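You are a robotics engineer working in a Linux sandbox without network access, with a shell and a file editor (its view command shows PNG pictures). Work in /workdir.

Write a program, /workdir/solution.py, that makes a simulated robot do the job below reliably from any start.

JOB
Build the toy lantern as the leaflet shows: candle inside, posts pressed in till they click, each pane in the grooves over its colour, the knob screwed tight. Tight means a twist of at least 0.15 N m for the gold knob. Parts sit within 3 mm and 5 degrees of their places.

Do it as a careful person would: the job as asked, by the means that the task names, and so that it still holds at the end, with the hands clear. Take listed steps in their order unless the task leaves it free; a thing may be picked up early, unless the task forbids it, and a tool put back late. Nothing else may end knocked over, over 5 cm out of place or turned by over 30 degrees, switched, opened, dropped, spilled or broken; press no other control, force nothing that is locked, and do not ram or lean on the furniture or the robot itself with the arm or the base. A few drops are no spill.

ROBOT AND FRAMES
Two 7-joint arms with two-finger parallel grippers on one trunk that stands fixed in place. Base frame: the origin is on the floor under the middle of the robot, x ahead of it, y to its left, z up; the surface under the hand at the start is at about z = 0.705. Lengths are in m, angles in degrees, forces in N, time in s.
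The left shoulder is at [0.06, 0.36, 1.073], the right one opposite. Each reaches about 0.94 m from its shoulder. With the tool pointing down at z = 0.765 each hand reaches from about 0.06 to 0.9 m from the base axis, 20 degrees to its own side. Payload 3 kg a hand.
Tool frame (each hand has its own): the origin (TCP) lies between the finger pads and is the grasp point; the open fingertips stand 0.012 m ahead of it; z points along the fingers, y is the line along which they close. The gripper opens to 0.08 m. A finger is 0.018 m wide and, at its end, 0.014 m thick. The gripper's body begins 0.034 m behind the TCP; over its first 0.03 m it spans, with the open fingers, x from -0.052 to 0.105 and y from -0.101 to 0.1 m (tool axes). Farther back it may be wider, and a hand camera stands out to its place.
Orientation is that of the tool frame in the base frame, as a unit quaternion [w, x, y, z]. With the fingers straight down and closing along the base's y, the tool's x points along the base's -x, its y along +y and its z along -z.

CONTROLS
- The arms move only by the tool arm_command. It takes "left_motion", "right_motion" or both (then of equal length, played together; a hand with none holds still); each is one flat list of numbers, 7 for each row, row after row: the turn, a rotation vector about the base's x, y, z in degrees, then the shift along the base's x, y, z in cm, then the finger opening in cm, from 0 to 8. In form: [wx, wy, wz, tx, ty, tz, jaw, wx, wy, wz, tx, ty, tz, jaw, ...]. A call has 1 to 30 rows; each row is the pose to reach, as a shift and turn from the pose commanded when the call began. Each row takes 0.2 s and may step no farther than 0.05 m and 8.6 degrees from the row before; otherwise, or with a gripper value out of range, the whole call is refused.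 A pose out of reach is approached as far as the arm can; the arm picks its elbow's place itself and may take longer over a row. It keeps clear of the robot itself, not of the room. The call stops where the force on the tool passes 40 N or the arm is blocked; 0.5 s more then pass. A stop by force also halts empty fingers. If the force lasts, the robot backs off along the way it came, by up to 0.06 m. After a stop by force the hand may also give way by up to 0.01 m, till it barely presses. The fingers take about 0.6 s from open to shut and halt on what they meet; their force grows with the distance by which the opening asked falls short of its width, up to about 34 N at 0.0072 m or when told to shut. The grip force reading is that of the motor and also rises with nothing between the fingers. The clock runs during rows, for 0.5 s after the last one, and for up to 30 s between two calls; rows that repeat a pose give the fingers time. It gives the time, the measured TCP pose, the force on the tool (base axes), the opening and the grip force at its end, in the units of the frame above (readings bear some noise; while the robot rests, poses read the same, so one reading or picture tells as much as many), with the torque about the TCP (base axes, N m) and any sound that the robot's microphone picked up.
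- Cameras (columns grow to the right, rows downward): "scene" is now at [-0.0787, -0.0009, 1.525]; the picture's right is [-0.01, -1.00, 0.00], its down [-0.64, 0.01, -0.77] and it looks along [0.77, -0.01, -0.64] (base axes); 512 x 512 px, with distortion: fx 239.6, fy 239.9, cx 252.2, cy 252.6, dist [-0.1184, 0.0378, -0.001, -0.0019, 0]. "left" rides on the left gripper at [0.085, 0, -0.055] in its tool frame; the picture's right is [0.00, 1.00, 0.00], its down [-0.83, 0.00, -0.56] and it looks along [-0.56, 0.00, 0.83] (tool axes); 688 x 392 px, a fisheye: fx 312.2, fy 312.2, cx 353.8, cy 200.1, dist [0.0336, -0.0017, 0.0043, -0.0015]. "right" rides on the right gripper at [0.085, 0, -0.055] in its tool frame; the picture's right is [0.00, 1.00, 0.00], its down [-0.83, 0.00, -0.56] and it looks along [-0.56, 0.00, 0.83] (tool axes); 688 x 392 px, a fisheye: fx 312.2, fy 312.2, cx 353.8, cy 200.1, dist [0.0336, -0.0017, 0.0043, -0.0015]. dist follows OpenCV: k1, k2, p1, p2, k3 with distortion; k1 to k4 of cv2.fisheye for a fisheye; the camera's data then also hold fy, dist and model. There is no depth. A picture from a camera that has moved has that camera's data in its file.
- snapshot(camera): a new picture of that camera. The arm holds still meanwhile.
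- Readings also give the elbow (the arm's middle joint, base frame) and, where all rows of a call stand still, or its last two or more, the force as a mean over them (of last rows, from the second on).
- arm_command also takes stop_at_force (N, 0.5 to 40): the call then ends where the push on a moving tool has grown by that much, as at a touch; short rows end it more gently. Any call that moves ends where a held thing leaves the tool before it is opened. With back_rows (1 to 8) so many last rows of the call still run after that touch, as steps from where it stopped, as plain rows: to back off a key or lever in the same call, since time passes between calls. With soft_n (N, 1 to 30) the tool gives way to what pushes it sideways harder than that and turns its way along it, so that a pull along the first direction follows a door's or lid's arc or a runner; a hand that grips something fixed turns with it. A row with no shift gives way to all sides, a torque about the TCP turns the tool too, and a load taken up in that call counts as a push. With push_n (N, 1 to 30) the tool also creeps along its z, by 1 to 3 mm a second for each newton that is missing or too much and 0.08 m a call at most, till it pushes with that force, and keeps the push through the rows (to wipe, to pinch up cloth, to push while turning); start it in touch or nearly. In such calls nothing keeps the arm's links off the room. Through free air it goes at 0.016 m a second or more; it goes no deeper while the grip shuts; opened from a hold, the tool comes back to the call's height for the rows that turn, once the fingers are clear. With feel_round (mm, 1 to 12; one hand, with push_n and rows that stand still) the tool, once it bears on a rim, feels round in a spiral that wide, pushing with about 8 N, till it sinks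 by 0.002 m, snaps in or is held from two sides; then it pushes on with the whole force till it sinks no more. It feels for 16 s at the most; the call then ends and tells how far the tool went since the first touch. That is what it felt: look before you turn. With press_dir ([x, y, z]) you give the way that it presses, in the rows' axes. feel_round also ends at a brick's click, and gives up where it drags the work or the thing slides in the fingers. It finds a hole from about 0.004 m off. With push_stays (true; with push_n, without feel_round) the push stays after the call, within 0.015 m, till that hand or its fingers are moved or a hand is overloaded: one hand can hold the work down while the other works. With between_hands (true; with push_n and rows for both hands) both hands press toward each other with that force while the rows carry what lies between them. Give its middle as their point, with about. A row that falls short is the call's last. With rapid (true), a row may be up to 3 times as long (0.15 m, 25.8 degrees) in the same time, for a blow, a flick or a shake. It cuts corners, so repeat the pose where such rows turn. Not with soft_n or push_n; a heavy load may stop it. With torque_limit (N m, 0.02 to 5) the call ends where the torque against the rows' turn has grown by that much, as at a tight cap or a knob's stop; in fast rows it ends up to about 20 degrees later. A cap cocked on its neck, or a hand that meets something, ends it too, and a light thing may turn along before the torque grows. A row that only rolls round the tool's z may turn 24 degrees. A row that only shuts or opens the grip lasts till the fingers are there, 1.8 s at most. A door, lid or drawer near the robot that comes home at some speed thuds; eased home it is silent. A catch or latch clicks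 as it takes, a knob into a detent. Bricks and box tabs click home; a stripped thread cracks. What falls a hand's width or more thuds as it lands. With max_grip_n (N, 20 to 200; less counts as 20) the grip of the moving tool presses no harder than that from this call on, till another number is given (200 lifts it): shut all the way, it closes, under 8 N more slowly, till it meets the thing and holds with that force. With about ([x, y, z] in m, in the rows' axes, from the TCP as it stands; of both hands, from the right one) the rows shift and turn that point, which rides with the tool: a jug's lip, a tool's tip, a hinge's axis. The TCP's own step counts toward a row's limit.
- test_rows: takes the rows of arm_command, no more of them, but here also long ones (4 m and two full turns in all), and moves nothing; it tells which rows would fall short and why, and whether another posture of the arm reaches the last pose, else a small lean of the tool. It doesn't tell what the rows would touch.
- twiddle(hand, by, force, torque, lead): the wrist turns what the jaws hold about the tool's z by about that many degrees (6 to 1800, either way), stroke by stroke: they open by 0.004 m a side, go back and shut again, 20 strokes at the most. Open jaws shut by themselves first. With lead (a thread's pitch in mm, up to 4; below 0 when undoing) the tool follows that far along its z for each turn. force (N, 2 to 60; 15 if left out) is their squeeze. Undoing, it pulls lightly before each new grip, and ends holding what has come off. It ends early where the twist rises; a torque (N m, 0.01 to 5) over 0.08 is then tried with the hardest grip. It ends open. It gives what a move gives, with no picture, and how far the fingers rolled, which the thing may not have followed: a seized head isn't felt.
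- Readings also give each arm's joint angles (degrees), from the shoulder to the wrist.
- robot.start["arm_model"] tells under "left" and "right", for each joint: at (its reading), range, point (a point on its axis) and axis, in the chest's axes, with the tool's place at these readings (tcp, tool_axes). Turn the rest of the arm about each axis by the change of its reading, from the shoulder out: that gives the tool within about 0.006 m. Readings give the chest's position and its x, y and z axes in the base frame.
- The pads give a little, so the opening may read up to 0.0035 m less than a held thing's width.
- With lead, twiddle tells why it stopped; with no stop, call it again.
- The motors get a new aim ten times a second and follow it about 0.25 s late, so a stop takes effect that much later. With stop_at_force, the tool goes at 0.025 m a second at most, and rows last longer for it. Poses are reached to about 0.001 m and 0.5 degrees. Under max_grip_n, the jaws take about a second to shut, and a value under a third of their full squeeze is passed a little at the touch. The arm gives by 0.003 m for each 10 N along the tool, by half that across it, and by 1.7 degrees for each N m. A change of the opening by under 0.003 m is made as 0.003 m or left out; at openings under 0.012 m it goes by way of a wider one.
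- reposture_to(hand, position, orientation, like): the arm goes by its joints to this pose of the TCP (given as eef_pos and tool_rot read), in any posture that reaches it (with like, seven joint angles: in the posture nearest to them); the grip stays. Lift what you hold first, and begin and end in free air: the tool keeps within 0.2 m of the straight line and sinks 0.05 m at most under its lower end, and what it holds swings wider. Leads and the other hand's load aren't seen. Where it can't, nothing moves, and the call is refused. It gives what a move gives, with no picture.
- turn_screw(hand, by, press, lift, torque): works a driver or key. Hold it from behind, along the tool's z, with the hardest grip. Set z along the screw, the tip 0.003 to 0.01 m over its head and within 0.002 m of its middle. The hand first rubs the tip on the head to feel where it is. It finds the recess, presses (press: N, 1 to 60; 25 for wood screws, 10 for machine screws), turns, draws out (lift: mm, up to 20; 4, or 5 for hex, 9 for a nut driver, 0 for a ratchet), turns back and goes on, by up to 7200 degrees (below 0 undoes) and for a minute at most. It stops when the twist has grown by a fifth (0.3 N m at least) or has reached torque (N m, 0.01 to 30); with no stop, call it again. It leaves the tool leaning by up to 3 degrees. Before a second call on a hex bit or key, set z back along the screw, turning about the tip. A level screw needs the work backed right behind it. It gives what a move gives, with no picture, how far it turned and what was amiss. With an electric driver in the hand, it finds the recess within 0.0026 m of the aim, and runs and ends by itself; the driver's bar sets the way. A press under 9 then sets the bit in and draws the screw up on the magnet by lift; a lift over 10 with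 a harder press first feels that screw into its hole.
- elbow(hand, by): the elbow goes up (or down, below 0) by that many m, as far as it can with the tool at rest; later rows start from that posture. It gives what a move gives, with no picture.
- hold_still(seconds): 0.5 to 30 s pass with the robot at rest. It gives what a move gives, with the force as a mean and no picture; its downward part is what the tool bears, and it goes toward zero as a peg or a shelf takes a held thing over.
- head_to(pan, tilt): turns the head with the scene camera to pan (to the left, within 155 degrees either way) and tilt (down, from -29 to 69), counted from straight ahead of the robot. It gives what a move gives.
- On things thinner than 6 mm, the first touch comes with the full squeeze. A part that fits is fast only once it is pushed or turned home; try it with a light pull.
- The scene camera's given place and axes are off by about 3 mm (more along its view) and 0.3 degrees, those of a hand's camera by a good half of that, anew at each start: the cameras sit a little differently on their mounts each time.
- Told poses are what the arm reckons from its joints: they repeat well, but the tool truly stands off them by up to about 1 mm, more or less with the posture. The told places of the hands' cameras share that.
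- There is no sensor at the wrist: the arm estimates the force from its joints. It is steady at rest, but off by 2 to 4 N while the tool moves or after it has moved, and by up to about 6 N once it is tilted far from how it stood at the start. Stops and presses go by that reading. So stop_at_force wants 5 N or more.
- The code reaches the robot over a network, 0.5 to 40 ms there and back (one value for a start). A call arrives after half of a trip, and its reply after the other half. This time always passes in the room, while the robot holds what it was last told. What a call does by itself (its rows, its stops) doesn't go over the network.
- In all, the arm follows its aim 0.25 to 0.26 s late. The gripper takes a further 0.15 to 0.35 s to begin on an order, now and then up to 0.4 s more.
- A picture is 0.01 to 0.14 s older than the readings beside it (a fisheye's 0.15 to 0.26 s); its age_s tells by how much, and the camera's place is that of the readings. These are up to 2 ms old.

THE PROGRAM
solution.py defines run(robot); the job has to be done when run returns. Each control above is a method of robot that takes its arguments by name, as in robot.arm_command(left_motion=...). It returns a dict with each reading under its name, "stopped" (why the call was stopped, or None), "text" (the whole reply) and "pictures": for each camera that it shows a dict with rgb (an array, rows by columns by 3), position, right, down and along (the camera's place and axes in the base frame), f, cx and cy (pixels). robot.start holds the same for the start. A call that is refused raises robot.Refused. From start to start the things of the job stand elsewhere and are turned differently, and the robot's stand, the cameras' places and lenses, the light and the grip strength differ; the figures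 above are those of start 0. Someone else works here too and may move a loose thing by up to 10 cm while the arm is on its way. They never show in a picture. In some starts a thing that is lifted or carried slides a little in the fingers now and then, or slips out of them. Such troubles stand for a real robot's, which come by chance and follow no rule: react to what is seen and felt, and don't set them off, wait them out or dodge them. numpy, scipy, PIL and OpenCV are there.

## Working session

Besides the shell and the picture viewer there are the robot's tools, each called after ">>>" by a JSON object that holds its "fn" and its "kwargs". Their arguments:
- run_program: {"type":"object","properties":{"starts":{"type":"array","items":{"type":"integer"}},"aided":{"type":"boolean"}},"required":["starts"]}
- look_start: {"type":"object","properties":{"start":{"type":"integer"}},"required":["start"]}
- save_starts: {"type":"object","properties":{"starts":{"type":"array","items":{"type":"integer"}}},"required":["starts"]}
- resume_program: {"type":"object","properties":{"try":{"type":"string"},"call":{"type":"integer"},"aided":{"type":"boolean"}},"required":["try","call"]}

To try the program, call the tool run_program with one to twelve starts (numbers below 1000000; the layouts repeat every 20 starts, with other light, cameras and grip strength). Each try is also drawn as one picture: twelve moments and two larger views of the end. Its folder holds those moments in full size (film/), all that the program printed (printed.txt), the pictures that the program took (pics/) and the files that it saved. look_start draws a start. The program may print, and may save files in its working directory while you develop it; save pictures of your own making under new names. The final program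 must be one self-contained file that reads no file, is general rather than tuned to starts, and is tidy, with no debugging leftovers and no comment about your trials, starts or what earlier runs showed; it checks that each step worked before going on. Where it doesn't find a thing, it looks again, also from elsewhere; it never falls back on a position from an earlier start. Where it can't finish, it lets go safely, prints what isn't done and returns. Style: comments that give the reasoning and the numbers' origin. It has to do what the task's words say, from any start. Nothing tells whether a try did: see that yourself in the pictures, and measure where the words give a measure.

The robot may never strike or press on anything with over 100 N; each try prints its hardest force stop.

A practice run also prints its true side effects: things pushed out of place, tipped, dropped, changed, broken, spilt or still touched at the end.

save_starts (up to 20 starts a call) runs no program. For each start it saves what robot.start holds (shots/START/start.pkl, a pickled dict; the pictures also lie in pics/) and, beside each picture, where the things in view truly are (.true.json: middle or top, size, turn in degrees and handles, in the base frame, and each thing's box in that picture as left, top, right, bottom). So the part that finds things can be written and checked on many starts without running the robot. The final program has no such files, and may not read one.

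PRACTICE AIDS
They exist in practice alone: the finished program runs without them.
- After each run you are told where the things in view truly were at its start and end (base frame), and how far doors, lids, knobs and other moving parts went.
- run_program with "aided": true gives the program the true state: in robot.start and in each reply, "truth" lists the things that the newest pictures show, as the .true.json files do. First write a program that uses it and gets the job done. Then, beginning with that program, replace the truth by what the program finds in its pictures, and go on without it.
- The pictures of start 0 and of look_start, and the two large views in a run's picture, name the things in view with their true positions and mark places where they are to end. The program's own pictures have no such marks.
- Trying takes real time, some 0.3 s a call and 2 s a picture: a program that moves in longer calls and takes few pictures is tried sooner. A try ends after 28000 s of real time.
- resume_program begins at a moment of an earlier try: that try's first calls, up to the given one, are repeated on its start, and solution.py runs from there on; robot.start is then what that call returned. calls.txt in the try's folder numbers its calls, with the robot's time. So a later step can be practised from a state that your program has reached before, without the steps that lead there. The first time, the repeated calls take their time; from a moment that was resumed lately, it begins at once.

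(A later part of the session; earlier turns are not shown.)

```bash
cd /workdir && cat src/d_scene.py
```

```text
# ---------------------------------------------------------------- what stands where

TABLE_AREA = ((0.20, 0.86), (-0.66, 0.70))


class Part:
    def __init__(self, kind, place):
        self.kind, self.place = kind, place


def slack(kind, shift, degrees):
    """A spread for fit: a standing part may be shifted and turned, and a pane leans in its rack."""
    return shift, shift, 0.5, 2 * (kind in PANES), 0, degrees * (kind.period > 0)


def refine(kind, guess, views, others=(), shift=8):
    """Fit a standing part on each floor that it may stand on, and keep the best.

    A post is too slim for the search to tell its turn, so it is fitted from three."""
    fits = [fit(kind.shape, at_height(guess, z) @ pose(rotation=turn(z=yaw)), views, slack(kind, shift, 12), others=others)
            for z in kind.floors for yaw in ((0, -30, 30) if kind is POST else (0,))]
    return max(fits, key=lambda each: each[1])


def showing(views, shape, place):
    """The views that have most of the shape in sight."""
    corners = carry(place, np.concatenate([piece.points for piece in shape if piece.colour]))
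    return [view for view in views
            if np.mean(view.within(view.project(corners)) & ~view.hidden(corners, ())) > 0.7]


def find(kind, views, count, area=TABLE_AREA, allowed=lambda place: True):
    """Up to count parts of this shape, best first, as (pose, how well it fits).

    A true part fits in every view; the toys and the leaflet's drawings fit in one at most."""
    rotations = [turn(z=yaw) for yaw in range(0, max(kind.period, 1), 10)]
    results = []
    for guess, _ in candidates(kind.shape, views, area, np.mean(kind.floors), rotations, 16 + count):
        seen = showing(views, kind.shape, guess)
        if seen and allowed(guess):
            place, _ = refine(kind, guess, seen)
            shares = sorted(fit(kind.shape, place, [view], slack(kind, 4, 6), (6, 3, 2))[1] for view in seen)
            results.append((place, np.mean([0.4, *shares][-2:])))
    found = []
    for place, share in sorted(results, key=lambda each: -each[1]):
        if share > (0.62 if kind.period else 0.75) and all(apart(place, other) > 0.025 for other, _ in found):
            found.append((place, share))
    return found[:count]


def apart(one, other):
    return np.linalg.norm((one - other)[:2, 3])


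def pane_kind(place, views):
    """A pane's colour is the one that covers most of it; the other is its print."""
    points = carry(place, MM * np.array([(x, 0, z) for x in range(-33, 34, 6) for z in range(30, 97, 6)]))
    red = sum((sample(view.mask("red"), view.project(points)[None])
               - sample(view.mask("yellow"), view.project(points)[None])).sum()
              for view in showing(views, RED_PANE.shape, place) or views)
    return RED_PANE if red > 0 else YELLOW_PANE


def row_pose(parts, along):
    """The pose on the table of a full row of four parts (60 mm apart) along the x or y axis."""
    if len(parts) == 4:
        points = np.array(sorted((part.place[:2, 3] for part in parts), key=lambda point: point[along]))
        if np.allclose(np.linalg.norm(np.diff(points, axis=0), axis=1), 0.06, atol=0.008):
            x, y = points[-1] - points[0]
            return pose([*points.mean(axis=0), TABLE_Z], turn(z=np.degrees(np.arctan2(y, x)) - 90 * along))
    return None


class Scene:
    """The lantern as far as it is built, the loose parts and the trays."""

    def __init__(self):
        self.base = None
        self.built = []  # as (kind, seat)
        self.lantern = list(BASE.shape)  # in the base's own frame
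        self.loose = []
        self.trays = {}

    def add(self, kind, place):
        self.built.append((kind, place))
        self.lantern += moved(kind.shape, place)

    def things(self, but=None):
        """Every piece that stands on the table, as (piece, pose)."""
        return [*placed(self.lantern, self.base), *sum(self.trays.values(), []),
                *[each for part in self.loose if part is not but for each in placed(part.kind.shape, part.place)]]

    def top(self):
        if self.base is None:
            return RACK_Z + POST.top
        return max(carry(place, piece.points)[:, 2].max() for piece, place in self.things())

    def near(self, place, but=None):
        """The coloured pieces close enough to hide a part at this place or to blend with it."""
        return [(piece, at) for piece, at in self.things(but)
                if piece.colour and np.linalg.norm(carry(at, piece.points.mean(axis=0))[:2] - place[:2, 3]) < 0.17]

    def find_lantern(self, views):
        """Look for the lantern all over the table: by its fields, or by its roof once that hides them."""
        roofed = (ROOF in [kind for kind, _ in self.built])
        kind = Kind("lantern", moved(ROOF.shape, seat(0, 0, 100)), 90, BASE.floors) if roofed else BASE
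        rotations = [turn(z=yaw) for yaw in range(0, kind.period, 10)]
        best = 0.5
        for guess, _ in candidates(kind.shape, views, TABLE_AREA, BASE_Z, rotations, 5):
            # Of the turns that look alike, the one nearest to the last keeps the seats' order.
            yaws = yaw_of(guess) + np.arange(0, 360, kind.period)
            last = 0 if self.base is None else yaw_of(self.base)
            for yaw in sorted(yaws, key=lambda each: abs(wrap(each - last))):
                place, share = fit(self.lantern, pose(guess[:3, 3], turn(z=yaw)),
                                   showing(views, kind.shape, guess), slack(BASE, 8, 8))
                if share > best + 0.02:
                    best, found = share, place
        if best > 0.5:
            self.base = found
        return best > 0.5

    def find_parts(self, views):
        """Look for all parts that are not built in yet."""
        def outside(place):
            return np.abs((inverse(self.base) @ place)[:2, 3]).max() > 0.06

        wanted = [kind for kind, _ in STEPS[len(self.built):]]
        self.loose = []
        for kind in dict.fromkeys(RED_PANE if kind in PANES else kind for kind in wanted):
            count = sum(each is kind or (each in PANES and kind in PANES) for each in wanted)
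            self.loose += [Part(pane_kind(place, views) if kind in PANES else kind, place)
                           for place, _ in find(kind, views, count, allowed=outside)]
        for along, kinds, shape in ((0, PANES, PANE_TRAY), (1, (POST,), POST_TRAY)):
            place = row_pose([part for part in self.loose if part.kind in kinds], along)
            if place is not None:
                self.trays[along] = placed(shape, place)
```

```bash
cd /workdir && cat src/e_job.py dev/hooks.py dev/build.sh
```

```text
# ---------------------------------------------------------------- the job

class GiveUp(Exception):
    """The job can't be finished; the message says why."""


SURVEY = ((0.46, 0.12), (0.66, 0.12), (0.66, 0.42), (0.46, 0.42))  # mirrored for the right hand
SURVEY_Z = 1.02  # over the leaflet, the tallest thing within reach
SETTLE = 3  # rows at rest before a picture, which is up to 0.26 s older than the readings


class Job:
    def __init__(self, robot):
        self.hands = [Hand(robot, "left"), Hand(robot, "right")]
        self.scene = Scene()

    # ------------------------------------------------------------ getting about

    def cruise(self, hand, tool):
        """The TCP's height at which the hand, turned like this, and its part clear everything."""
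        points = hand_points(0.08)
        if hand.holds:
            points = np.concatenate([points, *[carry(hand.grip, piece.points) for piece in hand.holds.shape]])
        return self.scene.top() + 18 * MM - (points @ tool[2, :3]).min()

    def travel(self, hand, target, rest=SETTLE):
        """Up, across and down, with the other hand out of the way."""
        other = self.hands[hand is self.hands[0]]
        if other.now[1, 3] * other.side < 0.38 or other.now[2, 3] < SURVEY_Z - 0.03:
            self.park(other)
        self.fly(hand, target, rest)

    def fly(self, hand, target, rest=0):
        z = max(self.cruise(hand, hand.now), self.cruise(hand, target))
        corners = [at_height(each, z) for each in (hand.now, target) if each[2, 3] < z - MM]
        hand.go(*corners, target, rest=rest)

    def park(self, hand):
        self.fly(hand, tool_at([0.46, 0.42 * hand.side, SURVEY_Z], 0, 15))

    # ------------------------------------------------------------ looking

    def survey(self, shift=(0, 0)):
        """Pictures of the whole table by every empty hand, as (hand, view)."""
        views = []
        for hand in self.hands[::-1]:
            if not hand.holds:
                hand.jaw = 0.08
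                for x, y in SURVEY:
                    self.travel(hand, tool_at([x + shift[0], (y + shift[1]) * hand.side, SURVEY_Z], 0, 15), 2)
                    views.append((hand, hand.look()))
        return views

    def find_lantern(self):
        """Survey the table, from other places if need be, till the lantern is found."""
        for shift in ((0, 0), (-0.05, -0.16), (0.06, -0.08)):
            views = self.survey(shift)
            if self.scene.find_lantern([view for _, view in views]):
                return views
        raise GiveUp("the lantern's base is not to be seen")

    def begin(self):
        """Find the base, measure on it how each camera sits, then find the parts."""
        views = self.find_lantern()
        for hand in self.hands[::-1]:
            for _ in range(3):
                close = []
                for yaw in (0, 45 * hand.side, -45 * hand.side):
                    self.travel(hand, tool_at(self.scene.base[:3, 3] + 0.14 * UP, yaw))
                    close.append(hand.look())
                base, share = calibrate(hand, close, self.scene.base)
                if share > 0.7:
                    self.scene.base = base
                    break
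                hand.mount = np.zeros(6)
                views = self.find_lantern()
            else:
                raise GiveUp("the cameras could not be checked on the base")
        for hand, view in views:
            view.set_mount(hand.mount)
        self.scene.find_parts([view for _, view in views])

    def see_lantern(self, hand, view, shift):
        """Update the lantern's pose from a picture. Tells whether it is there."""
        scene = self.scene
        held = placed(hand.holds.shape, view.tool @ hand.grip) if hand.holds else []
        guess = pose([*scene.base[:2, 3], BASE_Z], turn(z=yaw_of(scene.base)))
        base, share = fit(scene.lantern, guess, [view], (shift, shift, 1, 0.1, 0.1, shift / 2),
                          (12, 6, 3, 2) if shift > 2 else (4, 2), held)
        if share > 0.5:
            scene.base = base
        return share > 0.5

    def see_grip(self, hand, view):
        """Check how the part lies in the fingers: it may have slid along the pads or swung between them."""
        kind, others = hand.holds, self.scene.near(hand.now)
        guess = view.tool @ hand.grip
        firm, firm_share = fit(kind.shape, guess, [view], (0.4, 0.3, 0.4, 0.3, 0.3, 0.5 * (kind.period > 0)), (4, 2), others)
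        slid, slid_share = fit(kind.shape, guess, [view], (4, 0.5, 5, 0.5, 6, 5 * (kind is ROOF)), (24, 12, 6, 3, 2), others)
        hand.grip = inverse(view.tool) @ (slid if slid_share > firm_share + 0.15 else firm)

    # ------------------------------------------------------------ picking

    def fetch(self, kind):
        """Take a part of this kind into the nearer hand, and return that hand."""
        for attempt in range(5):
            parts = [part for part in self.scene.loose if part.kind is kind]
            if parts:
                part = min(parts, key=lambda each: apart(each.place, self.scene.base))
                hand = self.hands[int(part.place[1, 3] < -0.03)]
                if self.pick(hand, part):
                    return hand
            views = [view for _, view in self.survey((0.04 * (attempt % 2), -0.06 * (attempt % 3)))]
            self.scene.find_lantern(views)
            self.scene.find_parts(views)
        raise GiveUp(f"no {kind.name} could be found and picked up")

    def pick(self, hand, part):
        """Look at the part from above and from close by, take it and lift it. False if it isn't there."""
        kind = part.kind
        ways = [(yaw, lean) for yaw in range(0, 360, kind.period or 15)
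                for lean in ((0,) if kind.period else (0, 15, -15, 30, -30))]

        def grasp(yaw, lean):
            return tool_at(carry(part.place, kind.grasp * UP), yaw_of(part.place) + yaw, lean)

        way = ways[best_tool(hand, [grasp(*way) for way in ways], kind.opening, self.scene.things(but=part))]
        hand.jaw = kind.opening
        over = part.place[2, 3] + kind.top + 24 * MM  # the fingertips 12 mm over its top
        high = self.cruise(hand, grasp(*way))
        self.travel(hand, at_height(grasp(*way), high))
        views = []
        for height in (high, over)[:1 + (high > over + 0.03)]:
            if views:
                hand.go(at_height(grasp(*way), height), rest=SETTLE)
            views.append(hand.look())
            part.place, share = refine(kind, part.place, views, self.scene.near(part.place, but=part))
            if share < 0.5:
                return False
        hand.go(at_height(grasp(*way), over - 6 * MM), rest=1)
        if hand.go(grasp(*way), step=5 * MM, rest=1, stop_at_force=8)["stopped"]:
            return False
        hand.set_jaw(0)
        if abs(hand.width - kind.width) > 3 * MM:
            hand.set_jaw(kind.opening)
            return False
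        # The pads centre the part between them and turn its flats their way; only the roof,
        # held by its round rod, keeps its turn.
        point, closing, yaw = carry(part.place, kind.grasp * UP), hand.now[:3, 1], hand.yaw(hand.now)
        point -= closing * (closing @ (point - hand.now[:3, 3]))
        if kind is ROOF:
            yaw += wrap(yaw_of(part.place) - yaw, 90)
        hand.grip = inverse(hand.now) @ pose(point - kind.grasp * UP, turn(z=yaw))
        hand.holds = kind
        self.scene.loose.remove(part)
        hand.go(shifted(hand.now, 24 * MM * UP), step=8 * MM)
        return True

    # ------------------------------------------------------------ putting in

    def aim(self, hand, place):
        """Bring the part over its seat, measuring the lantern and the grip on the way.

        Returns the tool's pose with the part seated."""
        kind, scene = hand.holds, self.scene
        for _ in range(4):
            seats = [place @ pose(rotation=turn(z=yaw)) for yaw in range(0, 360, kind.period or 15)]
            tools = [scene.base @ each @ inverse(hand.grip) for each in seats]
            chosen = seats[best_tool(hand, tools, kind.opening, scene.things(), hand.middle + 110 if kind is KNOB else None)]

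            def seated():
                return scene.base @ chosen @ inverse(hand.grip)

            # The square roof hides what lies under it, so it is held aside for the first look.
            high = at_height(seated(), self.cruise(hand, seated()))
            self.travel(hand, shifted(high, 0.16 * (kind is ROOF) * high[:3, 1] * np.sign(high[1, 1]) * hand.side))
            view = hand.look()
            self.see_grip(hand, view)
            if not self.see_lantern(hand, view, 6):
                self.find_lantern()
                continue
            hover = shifted(seated(), (kind.entry + 10 * MM) * UP)
            hand.go(at_height(hover, max(hover[2, 3], hand.now[2, 3])), hover, rest=SETTLE)
            view = hand.look()
            self.see_grip(hand, view)
            if kind is ROOF or self.see_lantern(hand, view, 2):
                return seated()
        raise GiveUp("the lantern doesn't stay where it was seen")

    def enter(self, hand, seated):
        """Start the part into its hole or grooves or onto the rod, feeling for it if it is blocked."""
        kind = hand.holds
        rim = seated[2, 3] + kind.entry
        hand.trim(at_height(seated, rim + 2.5 * MM))
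        hand.go(at_height(seated, rim - min(kind.entry + 3 * MM, 14 * MM)), step=2 * MM, stop_at_force=5)
        # The knob's thread takes it 3.5 mm down the rod. Under a push the pads give nearly 2 mm.
        enough = 1.8 * MM if kind is KNOB else 3 * MM
        if rim - hand.now[2, 3] < enough:
            hand.play([hand.now] * 3, push_n=8, feel_round=3)
            return rim - hand.now[2, 3] > enough + 1.2 * MM
        return True

    def press_home(self, hand, seated):
        """Take a part that has entered the rest of the way down. Tells whether it is ready to be let go."""
        kind = hand.holds
        if kind is KNOB:
            return self.screw(hand)
        # The rod's tip would meet the gripper before the bead is home: it slides the last 8 mm itself.
        end = seated[2, 3] + (8 * MM if kind is BEAD else -3 * MM)
        if hand.now[2, 3] > end + 5 * MM and not self.clicked(hand):
            hand.go(at_height(hand.now, end), step=5 * MM, stop_at_force=8)
        if kind is POST:
            for force in (12, 20, 30, 38):
                if self.clicked(hand):
                    break
                hand.play([hand.now] * 8, push_n=force)
            return self.clicked(hand) or hand.now[2, 3] < seated[2, 3]
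        if hand.now[2, 3] > end + 5 * MM:
            hand.play([hand.now] * 10, push_n=10)
        return True

    @staticmethod
    def clicked(hand):
        return "snap" in hand.reply["text"] or "click" in hand.reply["text"]

    def screw(self, hand):
        """Run the knob down its six turns of thread in strokes of the wrist, and tighten it.

        The push keeps the light lantern from turning along."""
        axis, turned = hand.now[:3, 3].copy(), 0
        for _ in range(14):
            # The stop at the seat comes 0.25 s late, so the last turn and a half go slowly.
            upright = tilt_of(hand.now) > 178.8
            stroke = min(hand.yaw(hand.now) - hand.middle + 145, 290 if upright else 90)
            turned -= hand.roll(-stroke, 23 if upright and turned < 4.2 * 360 else 7, push_n=6, torque_limit=0.25)
            if hand.reply["stopped"] and self.tighten(hand):
                return True
            axis[2] = hand.now[2, 3]
            hand.holds = None
            hand.set_jaw(KNOB.opening)
            hand.roll(hand.middle + 145 - hand.yaw(hand.now), 23 if upright else 8)
            hand.go(tool_at(axis, hand.middle + 145))
            hand.set_jaw(0)
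            hand.holds = KNOB
            hand.take_in(hand.reply)
        return False

    def tighten(self, hand):
        """Turn on in small steps till the twist has grown by 0.22 N m, then ease off.

        The reading drifts by up to 0.05 N m meanwhile, which leaves the 0.15 N m asked for; the
        knob would slip in the fingers only at about 0.35 N m."""
        at_rest = hand.twist
        for _ in range(8):
            step = pose(hand.now[:3, 3], turn(z=-2.5) @ hand.now[:3, :3])
            hand.play([step] * 4, push_n=14)
            if hand.twist - at_rest > 0.22:
                hand.play([pose(hand.now[:3, 3], turn(z=4) @ hand.now[:3, :3])] * 6, push_n=6)
                return True
        return False

    def let_go(self, hand, place):
        """Open in two steps, so as not to flick the part, and see that it sits at its place."""
        kind, hand.holds = hand.holds, None
        hand.set_jaw(hand.width + 5 * MM)
        hand.set_jaw(kind.opening)
        view = hand.look()
        self.see_lantern(hand, view, 2)
        want = self.scene.base @ place
        found, share = fit(kind.shape, want, [view], (0.7, 0.7, 3, 0.5, 0.5, 0.5), others=self.scene.near(want))
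        return share > 0.45 and abs(found[2, 3] - want[2, 3]) < 2 * MM

    def build_in(self, kind, place):
        for _ in range(4):
            try:
                hand = self.fetch(kind)
                for _ in range(4):
                    seated = self.aim(hand, place)
                    if self.enter(hand, seated):
                        break
                else:
                    raise GiveUp(f"the {kind.name} doesn't go into its place")
                self.press_home(hand, seated)
                self.let_go(hand, place)
                self.scene.add(kind, place)
                hand.go(shifted(hand.now, 30 * MM * UP), step=10 * MM)
                return
            except Slipped:
                continue
        raise GiveUp(f"the {kind.name} keeps slipping out of the fingers")

    def build(self):
        self.begin()
        for kind, place in STEPS:
            self.build_in(kind, place)


def run(robot):
    job = Job(robot)
    try:
        job.build()
        print("The lantern is built and its knob is tight.")
    except GiveUp as reason:
        missing = ", ".join(kind.name for kind, _ in STEPS[len(job.scene.built):])
        print(f"Not finished: {reason}. Not built in: {missing}.")
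    for hand in job.hands:
        job.park(hand)


# ======== dev hooks
import time as _time, json as _json, sys as _sys
_log = open('log.txt', 'w')
_state = {'pic': 0, 'calls': -2, 'quiet': 0}
def LOG(*a):
    _log.write(' '.join(str(x) for x in a) + '\n'); _log.flush()
np.set_printoptions(suppress=True, linewidth=200)
def p6(T):
    R = T[:3, :3] if T[2, 2] > -0.5 else T[:3, :3] @ DOWN
    return '[' + ' '.join(f'{x:.1f}' for x in np.r_[T[:3, 3]*1000, turn_of(R @ turn(z=-yaw_of(R)))[:2], yaw_of(R)]) + ']'
_take_in = Hand.take_in
_known = ('t:', 'left_', 'right_', 'left joints', 'right joints', 'chest', 'head pan', 'stop')
_last = {}
_TN = {'candle': 'toy candle', 'post': 'lantern post', 'red pane': 'red picture pane', 'yellow pane': 'yellow picture pane', 'square roof': 'square lantern roof', 'bead': 'green lantern bead', 'round roof': 'round lantern roof', 'knob': 'gold knob'}
def _take(self, reply):
    try:
        return _take_in(self, reply)
    finally:
        if reply is not _last.get(self.name):
            _last[self.name] = reply
            _state['calls'] += 1
            extra = [l for l in reply['text'].split('\n') if l and not l.startswith(_known)]
            tr = ''
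            if self.holds and 'truth' in reply:
                c = [o for o in reply['truth'] if o['name'] == _TN[self.holds.name]]
                if c:
                    o = min(c, key=lambda o: np.linalg.norm(np.array(o['centre']) - self.now[:3, 3]))
                    tr = f"T{np.round(carry(inverse(self.now), o['centre'])*1000).astype(int).tolist()} tilt {o['tilt']}"
            LOG(f"    c{_state['calls']} t{reply['t']:.0f}", self.name[0], p6(self.now), 'F', *reply[self.name+'_ft_force'], 'Tz', reply[self.name+'_torque'][2], 'w', round(self.width*1000, 1), (reply['stopped'] or '').split('; the comm')[0].replace('the force on the tool changed by as much as was asked','TOUCH').replace('stopped in ',''), extra or '', tr)
            if 'truth' in reply:
                with open('truth.txt', 'a') as f: f.write(_json.dumps([_state['calls'], [(o['name'], o.get('centre'), o.get('yaw'), o.get('tilt')) for o in reply['truth']]]) + '\n')
Hand.take_in = _take
_look = Hand.look
def _lk(self):
    v = _look(self); _state['pic'] += 1; _state['calls'] += 1; v.number = _state['pic']
    with open('views.txt', 'a') as f: f.write(_json.dumps([v.number, self.name, self.width, list(self.mount)]) + '\n')
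    return v
Hand.look = _lk
_fit = fit
def fit(shape, guess, views, spread, *a, **k):
    r = _fit(shape, guess, views, spread, *a, **k)
    who = _sys._getframe(1).f_code.co_name
    if not _state['quiet'] and who not in ('calibrate', '<listcomp>', 'refine'):
        LOG('   fit', who, [getattr(v, 'number', 0) for v in views], p6(r[0]), 'd', p6(inverse(guess) @ r[0]), f'{r[1]:.2f}')
        with open('fits.txt', 'a') as f: f.write(_json.dumps([who, [getattr(v, 'number', 0) for v in views], guess.tolist(), r[0].tolist(), r[1]]) + '\n')
    return r
_refine = refine
def refine(kind, guess, views, *a, **k):
    r = _refine(kind, guess, views, *a, **k)
    if not _state['quiet']: LOG('   refine', kind.name, [v.number for v in views], p6(r[0]), 'd', p6(inverse(guess) @ r[0]), f'{r[1]:.2f}')
    return r
def _wrap(cls, name, quiet=False, after=None):
    f = getattr(cls, name)
    def g(self, *a, **k):
        LOG('>', name, *[getattr(x, 'name', None) or getattr(getattr(x, 'kind', None), 'name', '') for x in a])
        _state['quiet'] += quiet
        try: r = f(self, *a, **k)
        finally: _state['quiet'] -= quiet
        if isinstance(r, (bool, np.bool_)) or after: LOG('<', name, r if isinstance(r, (bool, np.bool_)) else '', after(self) if after else '')
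        return r
    setattr(cls, name, g)
_wrap(Scene, 'find_lantern', True, lambda s: p6(s.base) if s.base is not None else '')
_wrap(Scene, 'find_parts', True, lambda s: ' '.join(p.kind.name + p6(p.place) for p in s.loose) + f' trays {len(s.trays)}')
for _n in [n for n, v in vars(Job).items() if callable(v) and not n.startswith('_') and not isinstance(v, staticmethod) and n not in ('cruise', 'travel', 'fly', 'park', 'see_lantern', 'see_grip')]:
    _wrap(Job, _n)
_calibrate = calibrate
def calibrate(hand, *a):
    r = _calibrate(hand, *a); LOG('   calibrated', hand.name, p6(r[0]), round(r[1], 2), np.round(hand.mount * [1e3, 1e3, 1e3, 1, 1, 1], 2)); return r
#!/bin/bash
cd /workdir
if [ "$1" = final ]; then cat src/*.py > solution.py; else cat src/*.py dev/hooks.py $1 > solution.py; fi
python3 -m py_compile solution.py
```

```bash
cd /workdir && ls runs | tail -30; cat dev/vis.py; ls runs/018_start40; grep -n "" runs/018_start40/log.txt | tail -90
```

```text
002_start2
003_start2
004_start2
004_start5
005_start2
006_start2
007_start2
008_start2
009_start2
010_start2
011_start2
012_start2
013_start2
014_start2
015_start0
016_start21
016_start23
016_start24
016_start25
016_start26
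016_start27
016_start28
016_start29
016_start30
016_start31
017_start40
017_start43
018_start40
018_start43
import sys,glob,pickle,json,os
import numpy as np, cv2
from PIL import Image
G={}
src=''.join(open(f).read() for f in sorted(glob.glob('/workdir/src/*.py')))
exec(compile(src,'src_all','exec'),globals())
def loadpic(f):
    if f.endswith('.pkl'): return list(pickle.load(open(f,'rb'))['pictures'].values())[0]
    p=json.load(open(f[:-4]+'.json')); p['rgb']=np.array(Image.open(f).convert('RGB')); return p
def overlay(view,things,scale=2,crop=True,gain=130,hand=False,pad=25,edges=False,size=None):
    im=np.clip(view.rgb**0.8*gain,0,255).astype(np.uint8)
    P=[]
    for shape,place in things+([([p for p,_ in view.hand[1:]],view.tool)] if hand else []):
        for pc in shape:
            pts,px,n=outline(view,pc,place,2.0)
            hid=view.hidden(carry(place,pts),[(o,place) for o in shape if o is not pc],pc.colour) if pc.colour!='hand' else np.zeros(len(px),bool)
            P.append((px,hid))
    allp=np.concatenate([p for p,h in P])
    x0,y0,x1,y1=0,0,im.shape[1],im.shape[0]
    if crop:
        x0,y0=np.maximum(allp.min(0)-pad,0).astype(int); x1,y1=np.minimum(allp.max(0)+pad,[x1,y1]).astype(int)
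    if size: scale=size/max(x1-x0,y1-y0)
    im=cv2.resize(im[y0:y1,x0:x1],None,fx=scale,fy=scale,interpolation=cv2.INTER_CUBIC)
    for px,hid in P:
        for p,h in zip(px,hid):
            q=((p-[x0,y0]+.5)*scale-.5)
            if abs(q).max()<5000: cv2.circle(im,(int(q[0]*16),int(q[1]*16)),14 if not h else 6,(0,255,255) if not h else (0,0,255),-1,cv2.LINE_AA,4)
    return im[::-1,::-1]
def save(f,ims,cols=2):
    h=max(i.shape[0] for i in ims); w=max(i.shape[1] for i in ims)
    o=np.zeros((h*((len(ims)+cols-1)//cols),w*cols,3),np.uint8)
    for n,i in enumerate(ims): o[h*(n//cols):h*(n//cols)+i.shape[0],w*(n%cols):w*(n%cols)+i.shape[1]]=i
    Image.fromarray(o).save(f)
def p6(T): return np.round(np.r_[T[:3,3]*1000,turn_of(T[:3,:3]@turn(z=-yaw_of(T)))[:2],yaw_of(T)],2)
np.set_printoptions(suppress=True,linewidth=200)
def runviews(run,nums=None):
    d=glob.glob(f'/workdir/runs/{run}*')[0] if not os.path.isdir(run) else run
    fs=[f for f in sorted(glob.glob(d+'/pics/*.png'),key=lambda f:int(os.path.basename(f).split('_')[0])) if not os.path.basename(f).startswith('000')]
    out={}
    for l,f in zip(open(d+'/views.txt'),fs):
        n,h,w,m=json.loads(l)[:4]
        if nums is None or n in nums: out[n]=View(loadpic(f),w,np.array(m))
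    return out
calls.txt
film
film.png
fits.txt
log.txt
pics
printed.txt
solution.py
truth.txt
views.txt
431:    c251 t370 r [661.5 53.5 968.2 0.2 0.0 23.7] F 0.2 -1.3 0.1 Tz -0.08 w 21.8   T[1, 0, 18] tilt 0
432:   fit see_grip [69] [660.8 53.7 936.5 0.1 -0.2 23.6] d [0.0 0.0 0.0 -0.0 -0.0 0.0] 0.97
433:   fit see_grip [69] [660.8 53.7 936.5 0.3 -0.4 23.6] d [0.0 0.0 0.0 0.0 -0.4 -0.0] 0.97
434:   fit see_lantern [69] [660.6 53.9 728.7 0.0 -0.0 -81.3] d [-0.3 0.0 -0.3 0.0 0.0 0.0] 0.90
435:> enter right 
436:    c253 t371 r [661.6 53.4 959.6 0.2 0.0 23.7] F 0.7 -0.3 0.3 Tz -0.03 w 21.8   T[1, 0, 18] tilt 0
437:    c254 t372 r [660.6 53.7 959.9 0.2 0.0 23.7] F 0.2 -0.6 0.4 Tz -0.04 w 21.8   T[1, 0, 19] tilt 0
438:    c255 t375 r [660.7 54.2 942.9 0.2 0.0 23.7] F 0.4 -1.0 -0.1 Tz -0.01 w 21.8   T[1, 0, 18] tilt 0
439:< enter True 
440:> press_home right 
441:    c256 t376 r [661.0 54.6 919.2 0.2 0.0 23.7] F -1.5 -3.5 6.1 Tz 0.1 w 21.8   T[0, -1, 18] tilt 0
442:< press_home True 
443:> let_go right 
444:    c257 t378 r [661.0 54.5 919.2 0.2 0.0 23.7] F 0.1 -1.6 0.6 Tz 0.09 w 26.7   
445:    c258 t379 r [661.0 54.6 919.3 0.2 0.0 23.7] F 0.1 -1.7 0.5 Tz 0.1 w 40.7   
446:   fit see_lantern [70] [659.9 53.5 729.4 -0.0 0.1 -81.4] d [0.3 -0.7 0.4 -0.1 -0.0 -0.1] 0.43
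447:   fit let_go [70] [660.2 54.0 887.7 0.1 0.0 -81.3] d [-0.3 -0.3 1.0 -0.0 0.1 -0.0] 0.62
448:< let_go True 
449:    c260 t381 r [660.7 54.5 946.1 -0.3 -0.1 23.7] F 1.0 -0.7 1.0 Tz -0.04 w 40.7   
450:> build_in knob 
451:> fetch knob
452:> pick left knob
453:    c261 t384 r [459.9 -420.1 1019.3 0.2 14.9 0.1] F 0.6 -0.9 0.3 Tz -0.11 w 40.7   
454:    c262 t387 l [509.7 363.0 955.5 0.2 -0.1 -30.2] F 2.4 -0.1 0.9 Tz 0.01 w 44.9   
455:   refine knob [71] [510.2 361.9 705.0 0.0 0.0 0.0] d [1.2 -0.8 -5.1 0.0 0.0 0.0] 0.93
456:    c264 t389 l [509.5 361.4 757.3 0.2 -0.1 -29.7] F 2.9 -1.3 0.7 Tz -0.1 w 44.9   
457:   refine knob [71, 72] [509.4 362.6 710.1 0.0 0.0 0.0] d [-0.8 0.7 5.1 0.0 0.0 0.0] 0.77
458:    c266 t390 l [509.8 362.3 751.4 -0.2 0.4 -30.3] F 4.0 -1.4 -0.2 Tz 0.01 w 44.9   
459:    c267 t392 l [508.8 362.7 723.8 0.2 -0.1 -29.7] F 1.7 0.2 -1.9 Tz -0.04 w 44.9   
460:    c268 t394 l [508.8 362.7 723.8 0.2 -0.1 -29.7] F 2.1 -0.1 -1.6 Tz -0.03 w 27.0   
461:    c269 t396 l [508.5 362.9 747.7 0.2 -0.1 -29.7] F 2.7 1.5 -1.5 Tz -0.07 w 27.0   T[1, 1, 3] tilt 0
462:< pick True 
463:> aim left 
464:    c270 t400 l [659.7 53.2 957.2 0.4 -0.2 38.7] F 1.7 -1.5 0.0 Tz 0.02 w 27.0   T[1, 0, 2] tilt 1
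465:   fit see_grip [73] [660.8 54.0 944.0 0.3 -0.4 38.7] d [0.3 0.0 0.3 0.0 0.0 0.0] 1.00
466:   fit see_grip [73] [660.4 53.7 944.2 -0.5 0.6 38.7] d [-0.2 -0.0 0.6 0.0 1.3 0.0] 0.96
467:   fit see_lantern [73] [661.2 53.2 729.0 -0.1 -0.0 -81.2] d [0.8 0.5 0.0 0.0 -0.1 0.1] 0.88
468:    c272 t402 l [660.5 53.0 949.3 -0.1 0.3 38.6] F 2.8 0.4 1.0 Tz -0.01 w 27.0   T[0, 0, 2] tilt 0
469:   fit see_grip [74] [661.7 53.8 936.1 -0.2 0.1 38.6] d [-0.1 0.0 0.0 0.0 0.0 0.0] 1.00
470:   fit see_grip [74] [661.4 53.6 936.3 -0.5 0.6 38.6] d [-0.4 0.1 0.3 0.0 0.6 0.0] 1.00
471:   fit see_lantern [74] [661.3 53.3 729.1 -0.1 -0.0 -81.2] d [-0.1 0.1 0.1 0.0 -0.1 -0.0] 0.90
472:> enter left 
473:    c274 t403 l [659.8 53.1 942.2 -0.0 0.4 38.6] F 2.1 -1.1 1.1 Tz -0.06 w 27.0   T[1, 0, 3] tilt 0
474:    c275 t404 l [660.6 53.0 942.3 -0.2 -0.2 39.2] F 1.6 -1.2 1.9 Tz -0.09 w 27.0   T[0, 0, 2] tilt 0
475:    c276 t406 l [661.0 53.0 936.4 0.0 0.0 38.8] F 0.7 -0.9 1.7 Tz 0.03 w 27.0 row 6 (left hand): TOUCH  T[0, 0, 2] tilt 0
476:< enter True 
477:> press_home left 
478:> screw left
479:    c277 t408 l [660.3 51.6 936.0 -0.1 -0.1 -121.6] F -1.6 0.8 7.7 Tz 0.03 w 27.0   T[2, 0, 3] tilt 0
480:    c278 t410 l [660.2 52.4 935.6 -0.2 -0.2 139.9] F -0.4 1.8 7.4 Tz -0.01 w 27.0   T[0, -1, 3] tilt 0
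481:    c279 t411 l [660.1 52.5 935.6 -0.1 -0.1 139.8] F 2.0 -0.1 -0.4 Tz 0.06 w 44.9   
482:    c280 t413 l [661.1 52.7 932.1 0.2 -0.4 -59.3] F 2.7 0.5 -0.1 Tz -0.03 w 44.9   
483:    c281 t415 l [660.7 52.6 932.6 0.3 0.0 70.5] F 1.1 0.2 0.6 Tz -0.11 w 44.9   
484:    c282 t416 l [660.7 53.2 935.3 0.1 0.1 70.0] F 1.7 -0.6 -0.6 Tz -0.19 w 44.9   
485:    c283 t418 l [660.3 52.8 935.1 -0.2 0.1 69.6] F 1.5 -0.9 -0.8 Tz -0.15 w 27.3   
486:    c284 t420 l [660.9 52.3 935.0 -0.1 0.0 -2.1] F 2.0 -0.8 0.1 Tz -0.07 w 27.3 row 5 (left hand): the torque grew by the amount asked  T[0, 1, 2] tilt 0
487:> tighten left
488:    c285 t421 l [661.8 51.9 933.6 -0.1 -0.3 -4.8] F -2.6 1.9 13.1 Tz -0.03 w 27.2   T[1, 1, 1] tilt 0
489:    c286 t422 l [661.7 51.8 933.5 -0.1 -0.2 -7.5] F -1.1 0.8 13.7 Tz 0.11 w 27.2   T[1, 1, 0] tilt 0
490:    c287 t424 l [661.7 51.7 933.4 -0.3 -0.3 -9.8] F -0.2 1.2 14.0 Tz -0.03 w 27.2   T[1, 1, 0] tilt 0
491:    c288 t425 l [661.8 51.6 933.4 -0.3 -0.3 -11.9] F -0.1 2.5 14.2 Tz -0.21 w 27.2   T[1, 0, 0] tilt 0
492:    c289 t426 l [661.8 51.6 933.3 -0.4 -0.2 -14.8] F -1.4 0.7 13.9 Tz -0.08 w 27.2   T[1, 1, 0] tilt 0
493:    c290 t428 l [661.9 51.5 933.1 -0.2 -0.4 -17.2] F -1.3 0.0 14.2 Tz 0.06 w 27.2   T[1, 1, 0] tilt 0
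494:    c291 t429 l [661.9 51.5 933.1 -0.3 -0.3 -19.8] F -1.2 0.7 14.2 Tz -0.02 w 27.2   T[1, 1, 0] tilt 0
495:    c292 t430 l [661.9 51.4 933.1 -0.3 -0.3 -22.3] F -1.3 0.8 13.8 Tz -0.04 w 27.2   T[1, 1, 0] tilt 0
496:< tighten False 
497:    c293 t432 l [661.8 51.6 933.1 -0.3 -0.3 -22.3] F 0.7 0.2 -1.2 Tz -0.07 w 45.1   
498:    c294 t434 l [661.0 52.9 923.2 -0.2 -0.1 70.5] F 2.4 1.0 -1.3 Tz 0.13 w 45.1   
499:    c295 t434 l [661.4 52.5 933.4 0.3 -0.1 69.6] F 2.9 0.2 0.1 Tz 0.05 w 45.1   
500:    c296 t436 l [660.8 52.3 933.6 0.3 -0.2 69.6] F 2.2 0.1 0.5 Tz -0.02 w 27.2   
501:    c297 t438 l [661.1 51.5 933.1 -0.2 -0.3 -90.8] F -0.4 -0.9 5.8 Tz -0.29 w 27.2   T[2, 0, 1] tilt 0
502:    c298 t439 l [661.0 51.6 933.2 -0.3 -0.2 -102.9] F -0.2 0.7 -2.1 Tz -0.08 w 27.2 row 2 (left hand): the torque grew by the amount asked  T[1, 0, 1] tilt 0
503:> tighten left
504:    c299 t441 l [661.4 51.4 932.0 -0.2 -0.5 -105.5] F -5.2 4.9 13.7 Tz 0.01 w 27.2   T[0, -1, 0] tilt 0
505:    c300 t442 l [661.8 51.4 932.0 -0.2 -0.3 -107.7] F -4.7 4.1 12.7 Tz -0.07 w 27.2   T[1, 0, 0] tilt 0
506:    c301 t443 l [661.9 51.3 931.8 -0.2 -0.4 -110.4] F -4.5 3.0 12.1 Tz -0.02 w 27.2   T[1, 0, 0] tilt 0
507:    c302 t445 l [661.9 51.1 931.7 -0.2 -0.4 -112.7] F -4.9 3.1 13.7 Tz 0.17 w 27.2   T[1, 0, 0] tilt 0
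508:    c303 t446 l [661.7 51.3 931.6 -0.2 -0.3 -109.0] F -2.7 0.5 5.8 Tz -0.02 w 27.2   T[1, 0, 0] tilt 0
509:< tighten True 
510:< screw True 
511:< press_home True 
512:> let_go left 
513:    c304 t448 l [661.6 51.3 931.7 -0.1 -0.4 -109.0] F -0.2 0.9 -1.2 Tz -0.02 w 32.1   
514:    c305 t449 l [661.6 51.3 931.7 -0.1 -0.4 -109.0] F -0.1 0.8 -1.1 Tz -0.02 w 45.1   
515:   fit see_lantern [75] [661.8 51.7 728.6 -0.0 -0.1 -81.2] d [1.6 0.2 -0.4 0.1 -0.0 0.0] 0.83
516:   fit let_go [75] [661.7 51.9 922.3 -0.0 -0.0 -81.2] d [-0.0 0.2 7.6 -0.0 0.0 0.0] 0.92
517:< let_go False 
518:    c307 t450 l [661.3 52.2 957.0 -0.1 -0.4 -109.0] F 2.4 0.6 0.2 Tz -0.19 w 45.1   
519:    c308 t454 l [459.6 419.0 1020.2 -0.4 14.7 0.2] F 0.7 -1.4 -1.9 Tz -0.14 w 45.1   
520:    c309 t455 r [460.4 -419.9 1020.4 0.2 14.9 0.1] F 0.6 -0.9 -0.2 Tz -0.1 w 40.7   
```

View /workdir/start0/pics/000_scene.png

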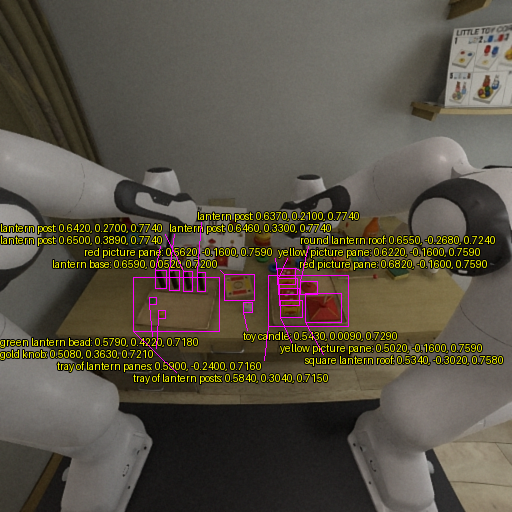

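```bash
cd /workdir && grep -l twiddle runs/*/solution.py dev/*.py; cat dev/e2.py dev/e3.py dev/e4.py; for r in 010 011 012 013 014; do echo == $r; cat runs/${r}_start2/printed.txt | cut -c1-260 | tail -25; done
```

```text
runs/009_start2/solution.py
dev/e1.py
def run(robot):
    L,R=Hand(robot,'left'),Hand(robot,'right')
    L.mount=np.array([-0.4e-3,0.9e-3,2e-3,-.14,.05,.03])
    R.go(tool_at([0.55,-0.25,1.1],0))
    R.jaw=0.03
    T=pose([0.55,-0.25,1.08],turn(z=0)@DOWN)
    L.go(pose([0.55,0.1,1.1],turn(z=-90)@turn(y=-55)@DOWN))
    L.go(pose([0.55,0.06,1.17],turn(z=-90)@turn(y=-60)@DOWN),rest=3)
    for yaw in (0,90,180):
        R.go(tool_at([0.55,-0.25,1.08],yaw),rest=3)
        v=L.look(); LOG('R',R.now.tolist())
def run(robot):
    L,R=Hand(robot,'left'),Hand(robot,'right')
    L.jaw=0
    def truth(h): LOG('TRUTH',[(o['name'][:6],o['centre'],o['yaw'],o['tilt']) for o in h.reply['truth'] if o['name'] in('gold knob','lantern base','round lantern roof')])
    c=L.now[:3,3].copy()
    def roll(to,**kw):
        y=L.yaw(L.now); n=int(np.ceil(abs(to-y)/23))
        L.play([pose(L.now[:3,3],turn(z=(to-y)*k/n)@L.now[:3,:3]) for k in range(1,n+1)],**kw)
    done=False
    for stroke in range(12):
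        while L.yaw(L.now)>-220:
            roll(max(L.yaw(L.now)-150,-230),push_n=6,torque_limit=0.25)
            truth(L)
            if L.reply['stopped']: done=True;break
        if done: break
        z=L.now[2,3]
        L.set_jaw(0.04)
        roll(-80); roll(70)
        L.go(tool_at([*c[:2],z],70))
        L.set_jaw(0)
    LOG(L.reply['text'])
    for k in range(3):
        L.take_in(robot.hold_still(seconds=0.5))
    for k in range(8):
        L.play([pose(L.now[:3,3],turn(z=-2*j)@L.now[:3,:3]) for j in (1,2,2,2)],push_n=15); truth(L)
    L.set_jaw(0.05); L.go(shifted(L.now,[0,0,0.05]),rest=3); L.look(); truth(L)
def run(robot):
    L,R=Hand(robot,'left'),Hand(robot,'right')
    L.jaw=0
    def truth(h): LOG('TRUTH',[(o['name'][:6],o['centre'],o['yaw'],o['tilt']) for o in h.reply['truth'] if o['name'] in('gold knob','lantern base','square lantern roof')])
    truth(L)
    L.set_jaw(0.05); truth(L); LOG(L.reply['text']); L.look()
    L.go(shifted(L.now,[0,0,0.05]),rest=3); L.look(); truth(L)
== 010
== 011
== 012
== 013
== 014
```

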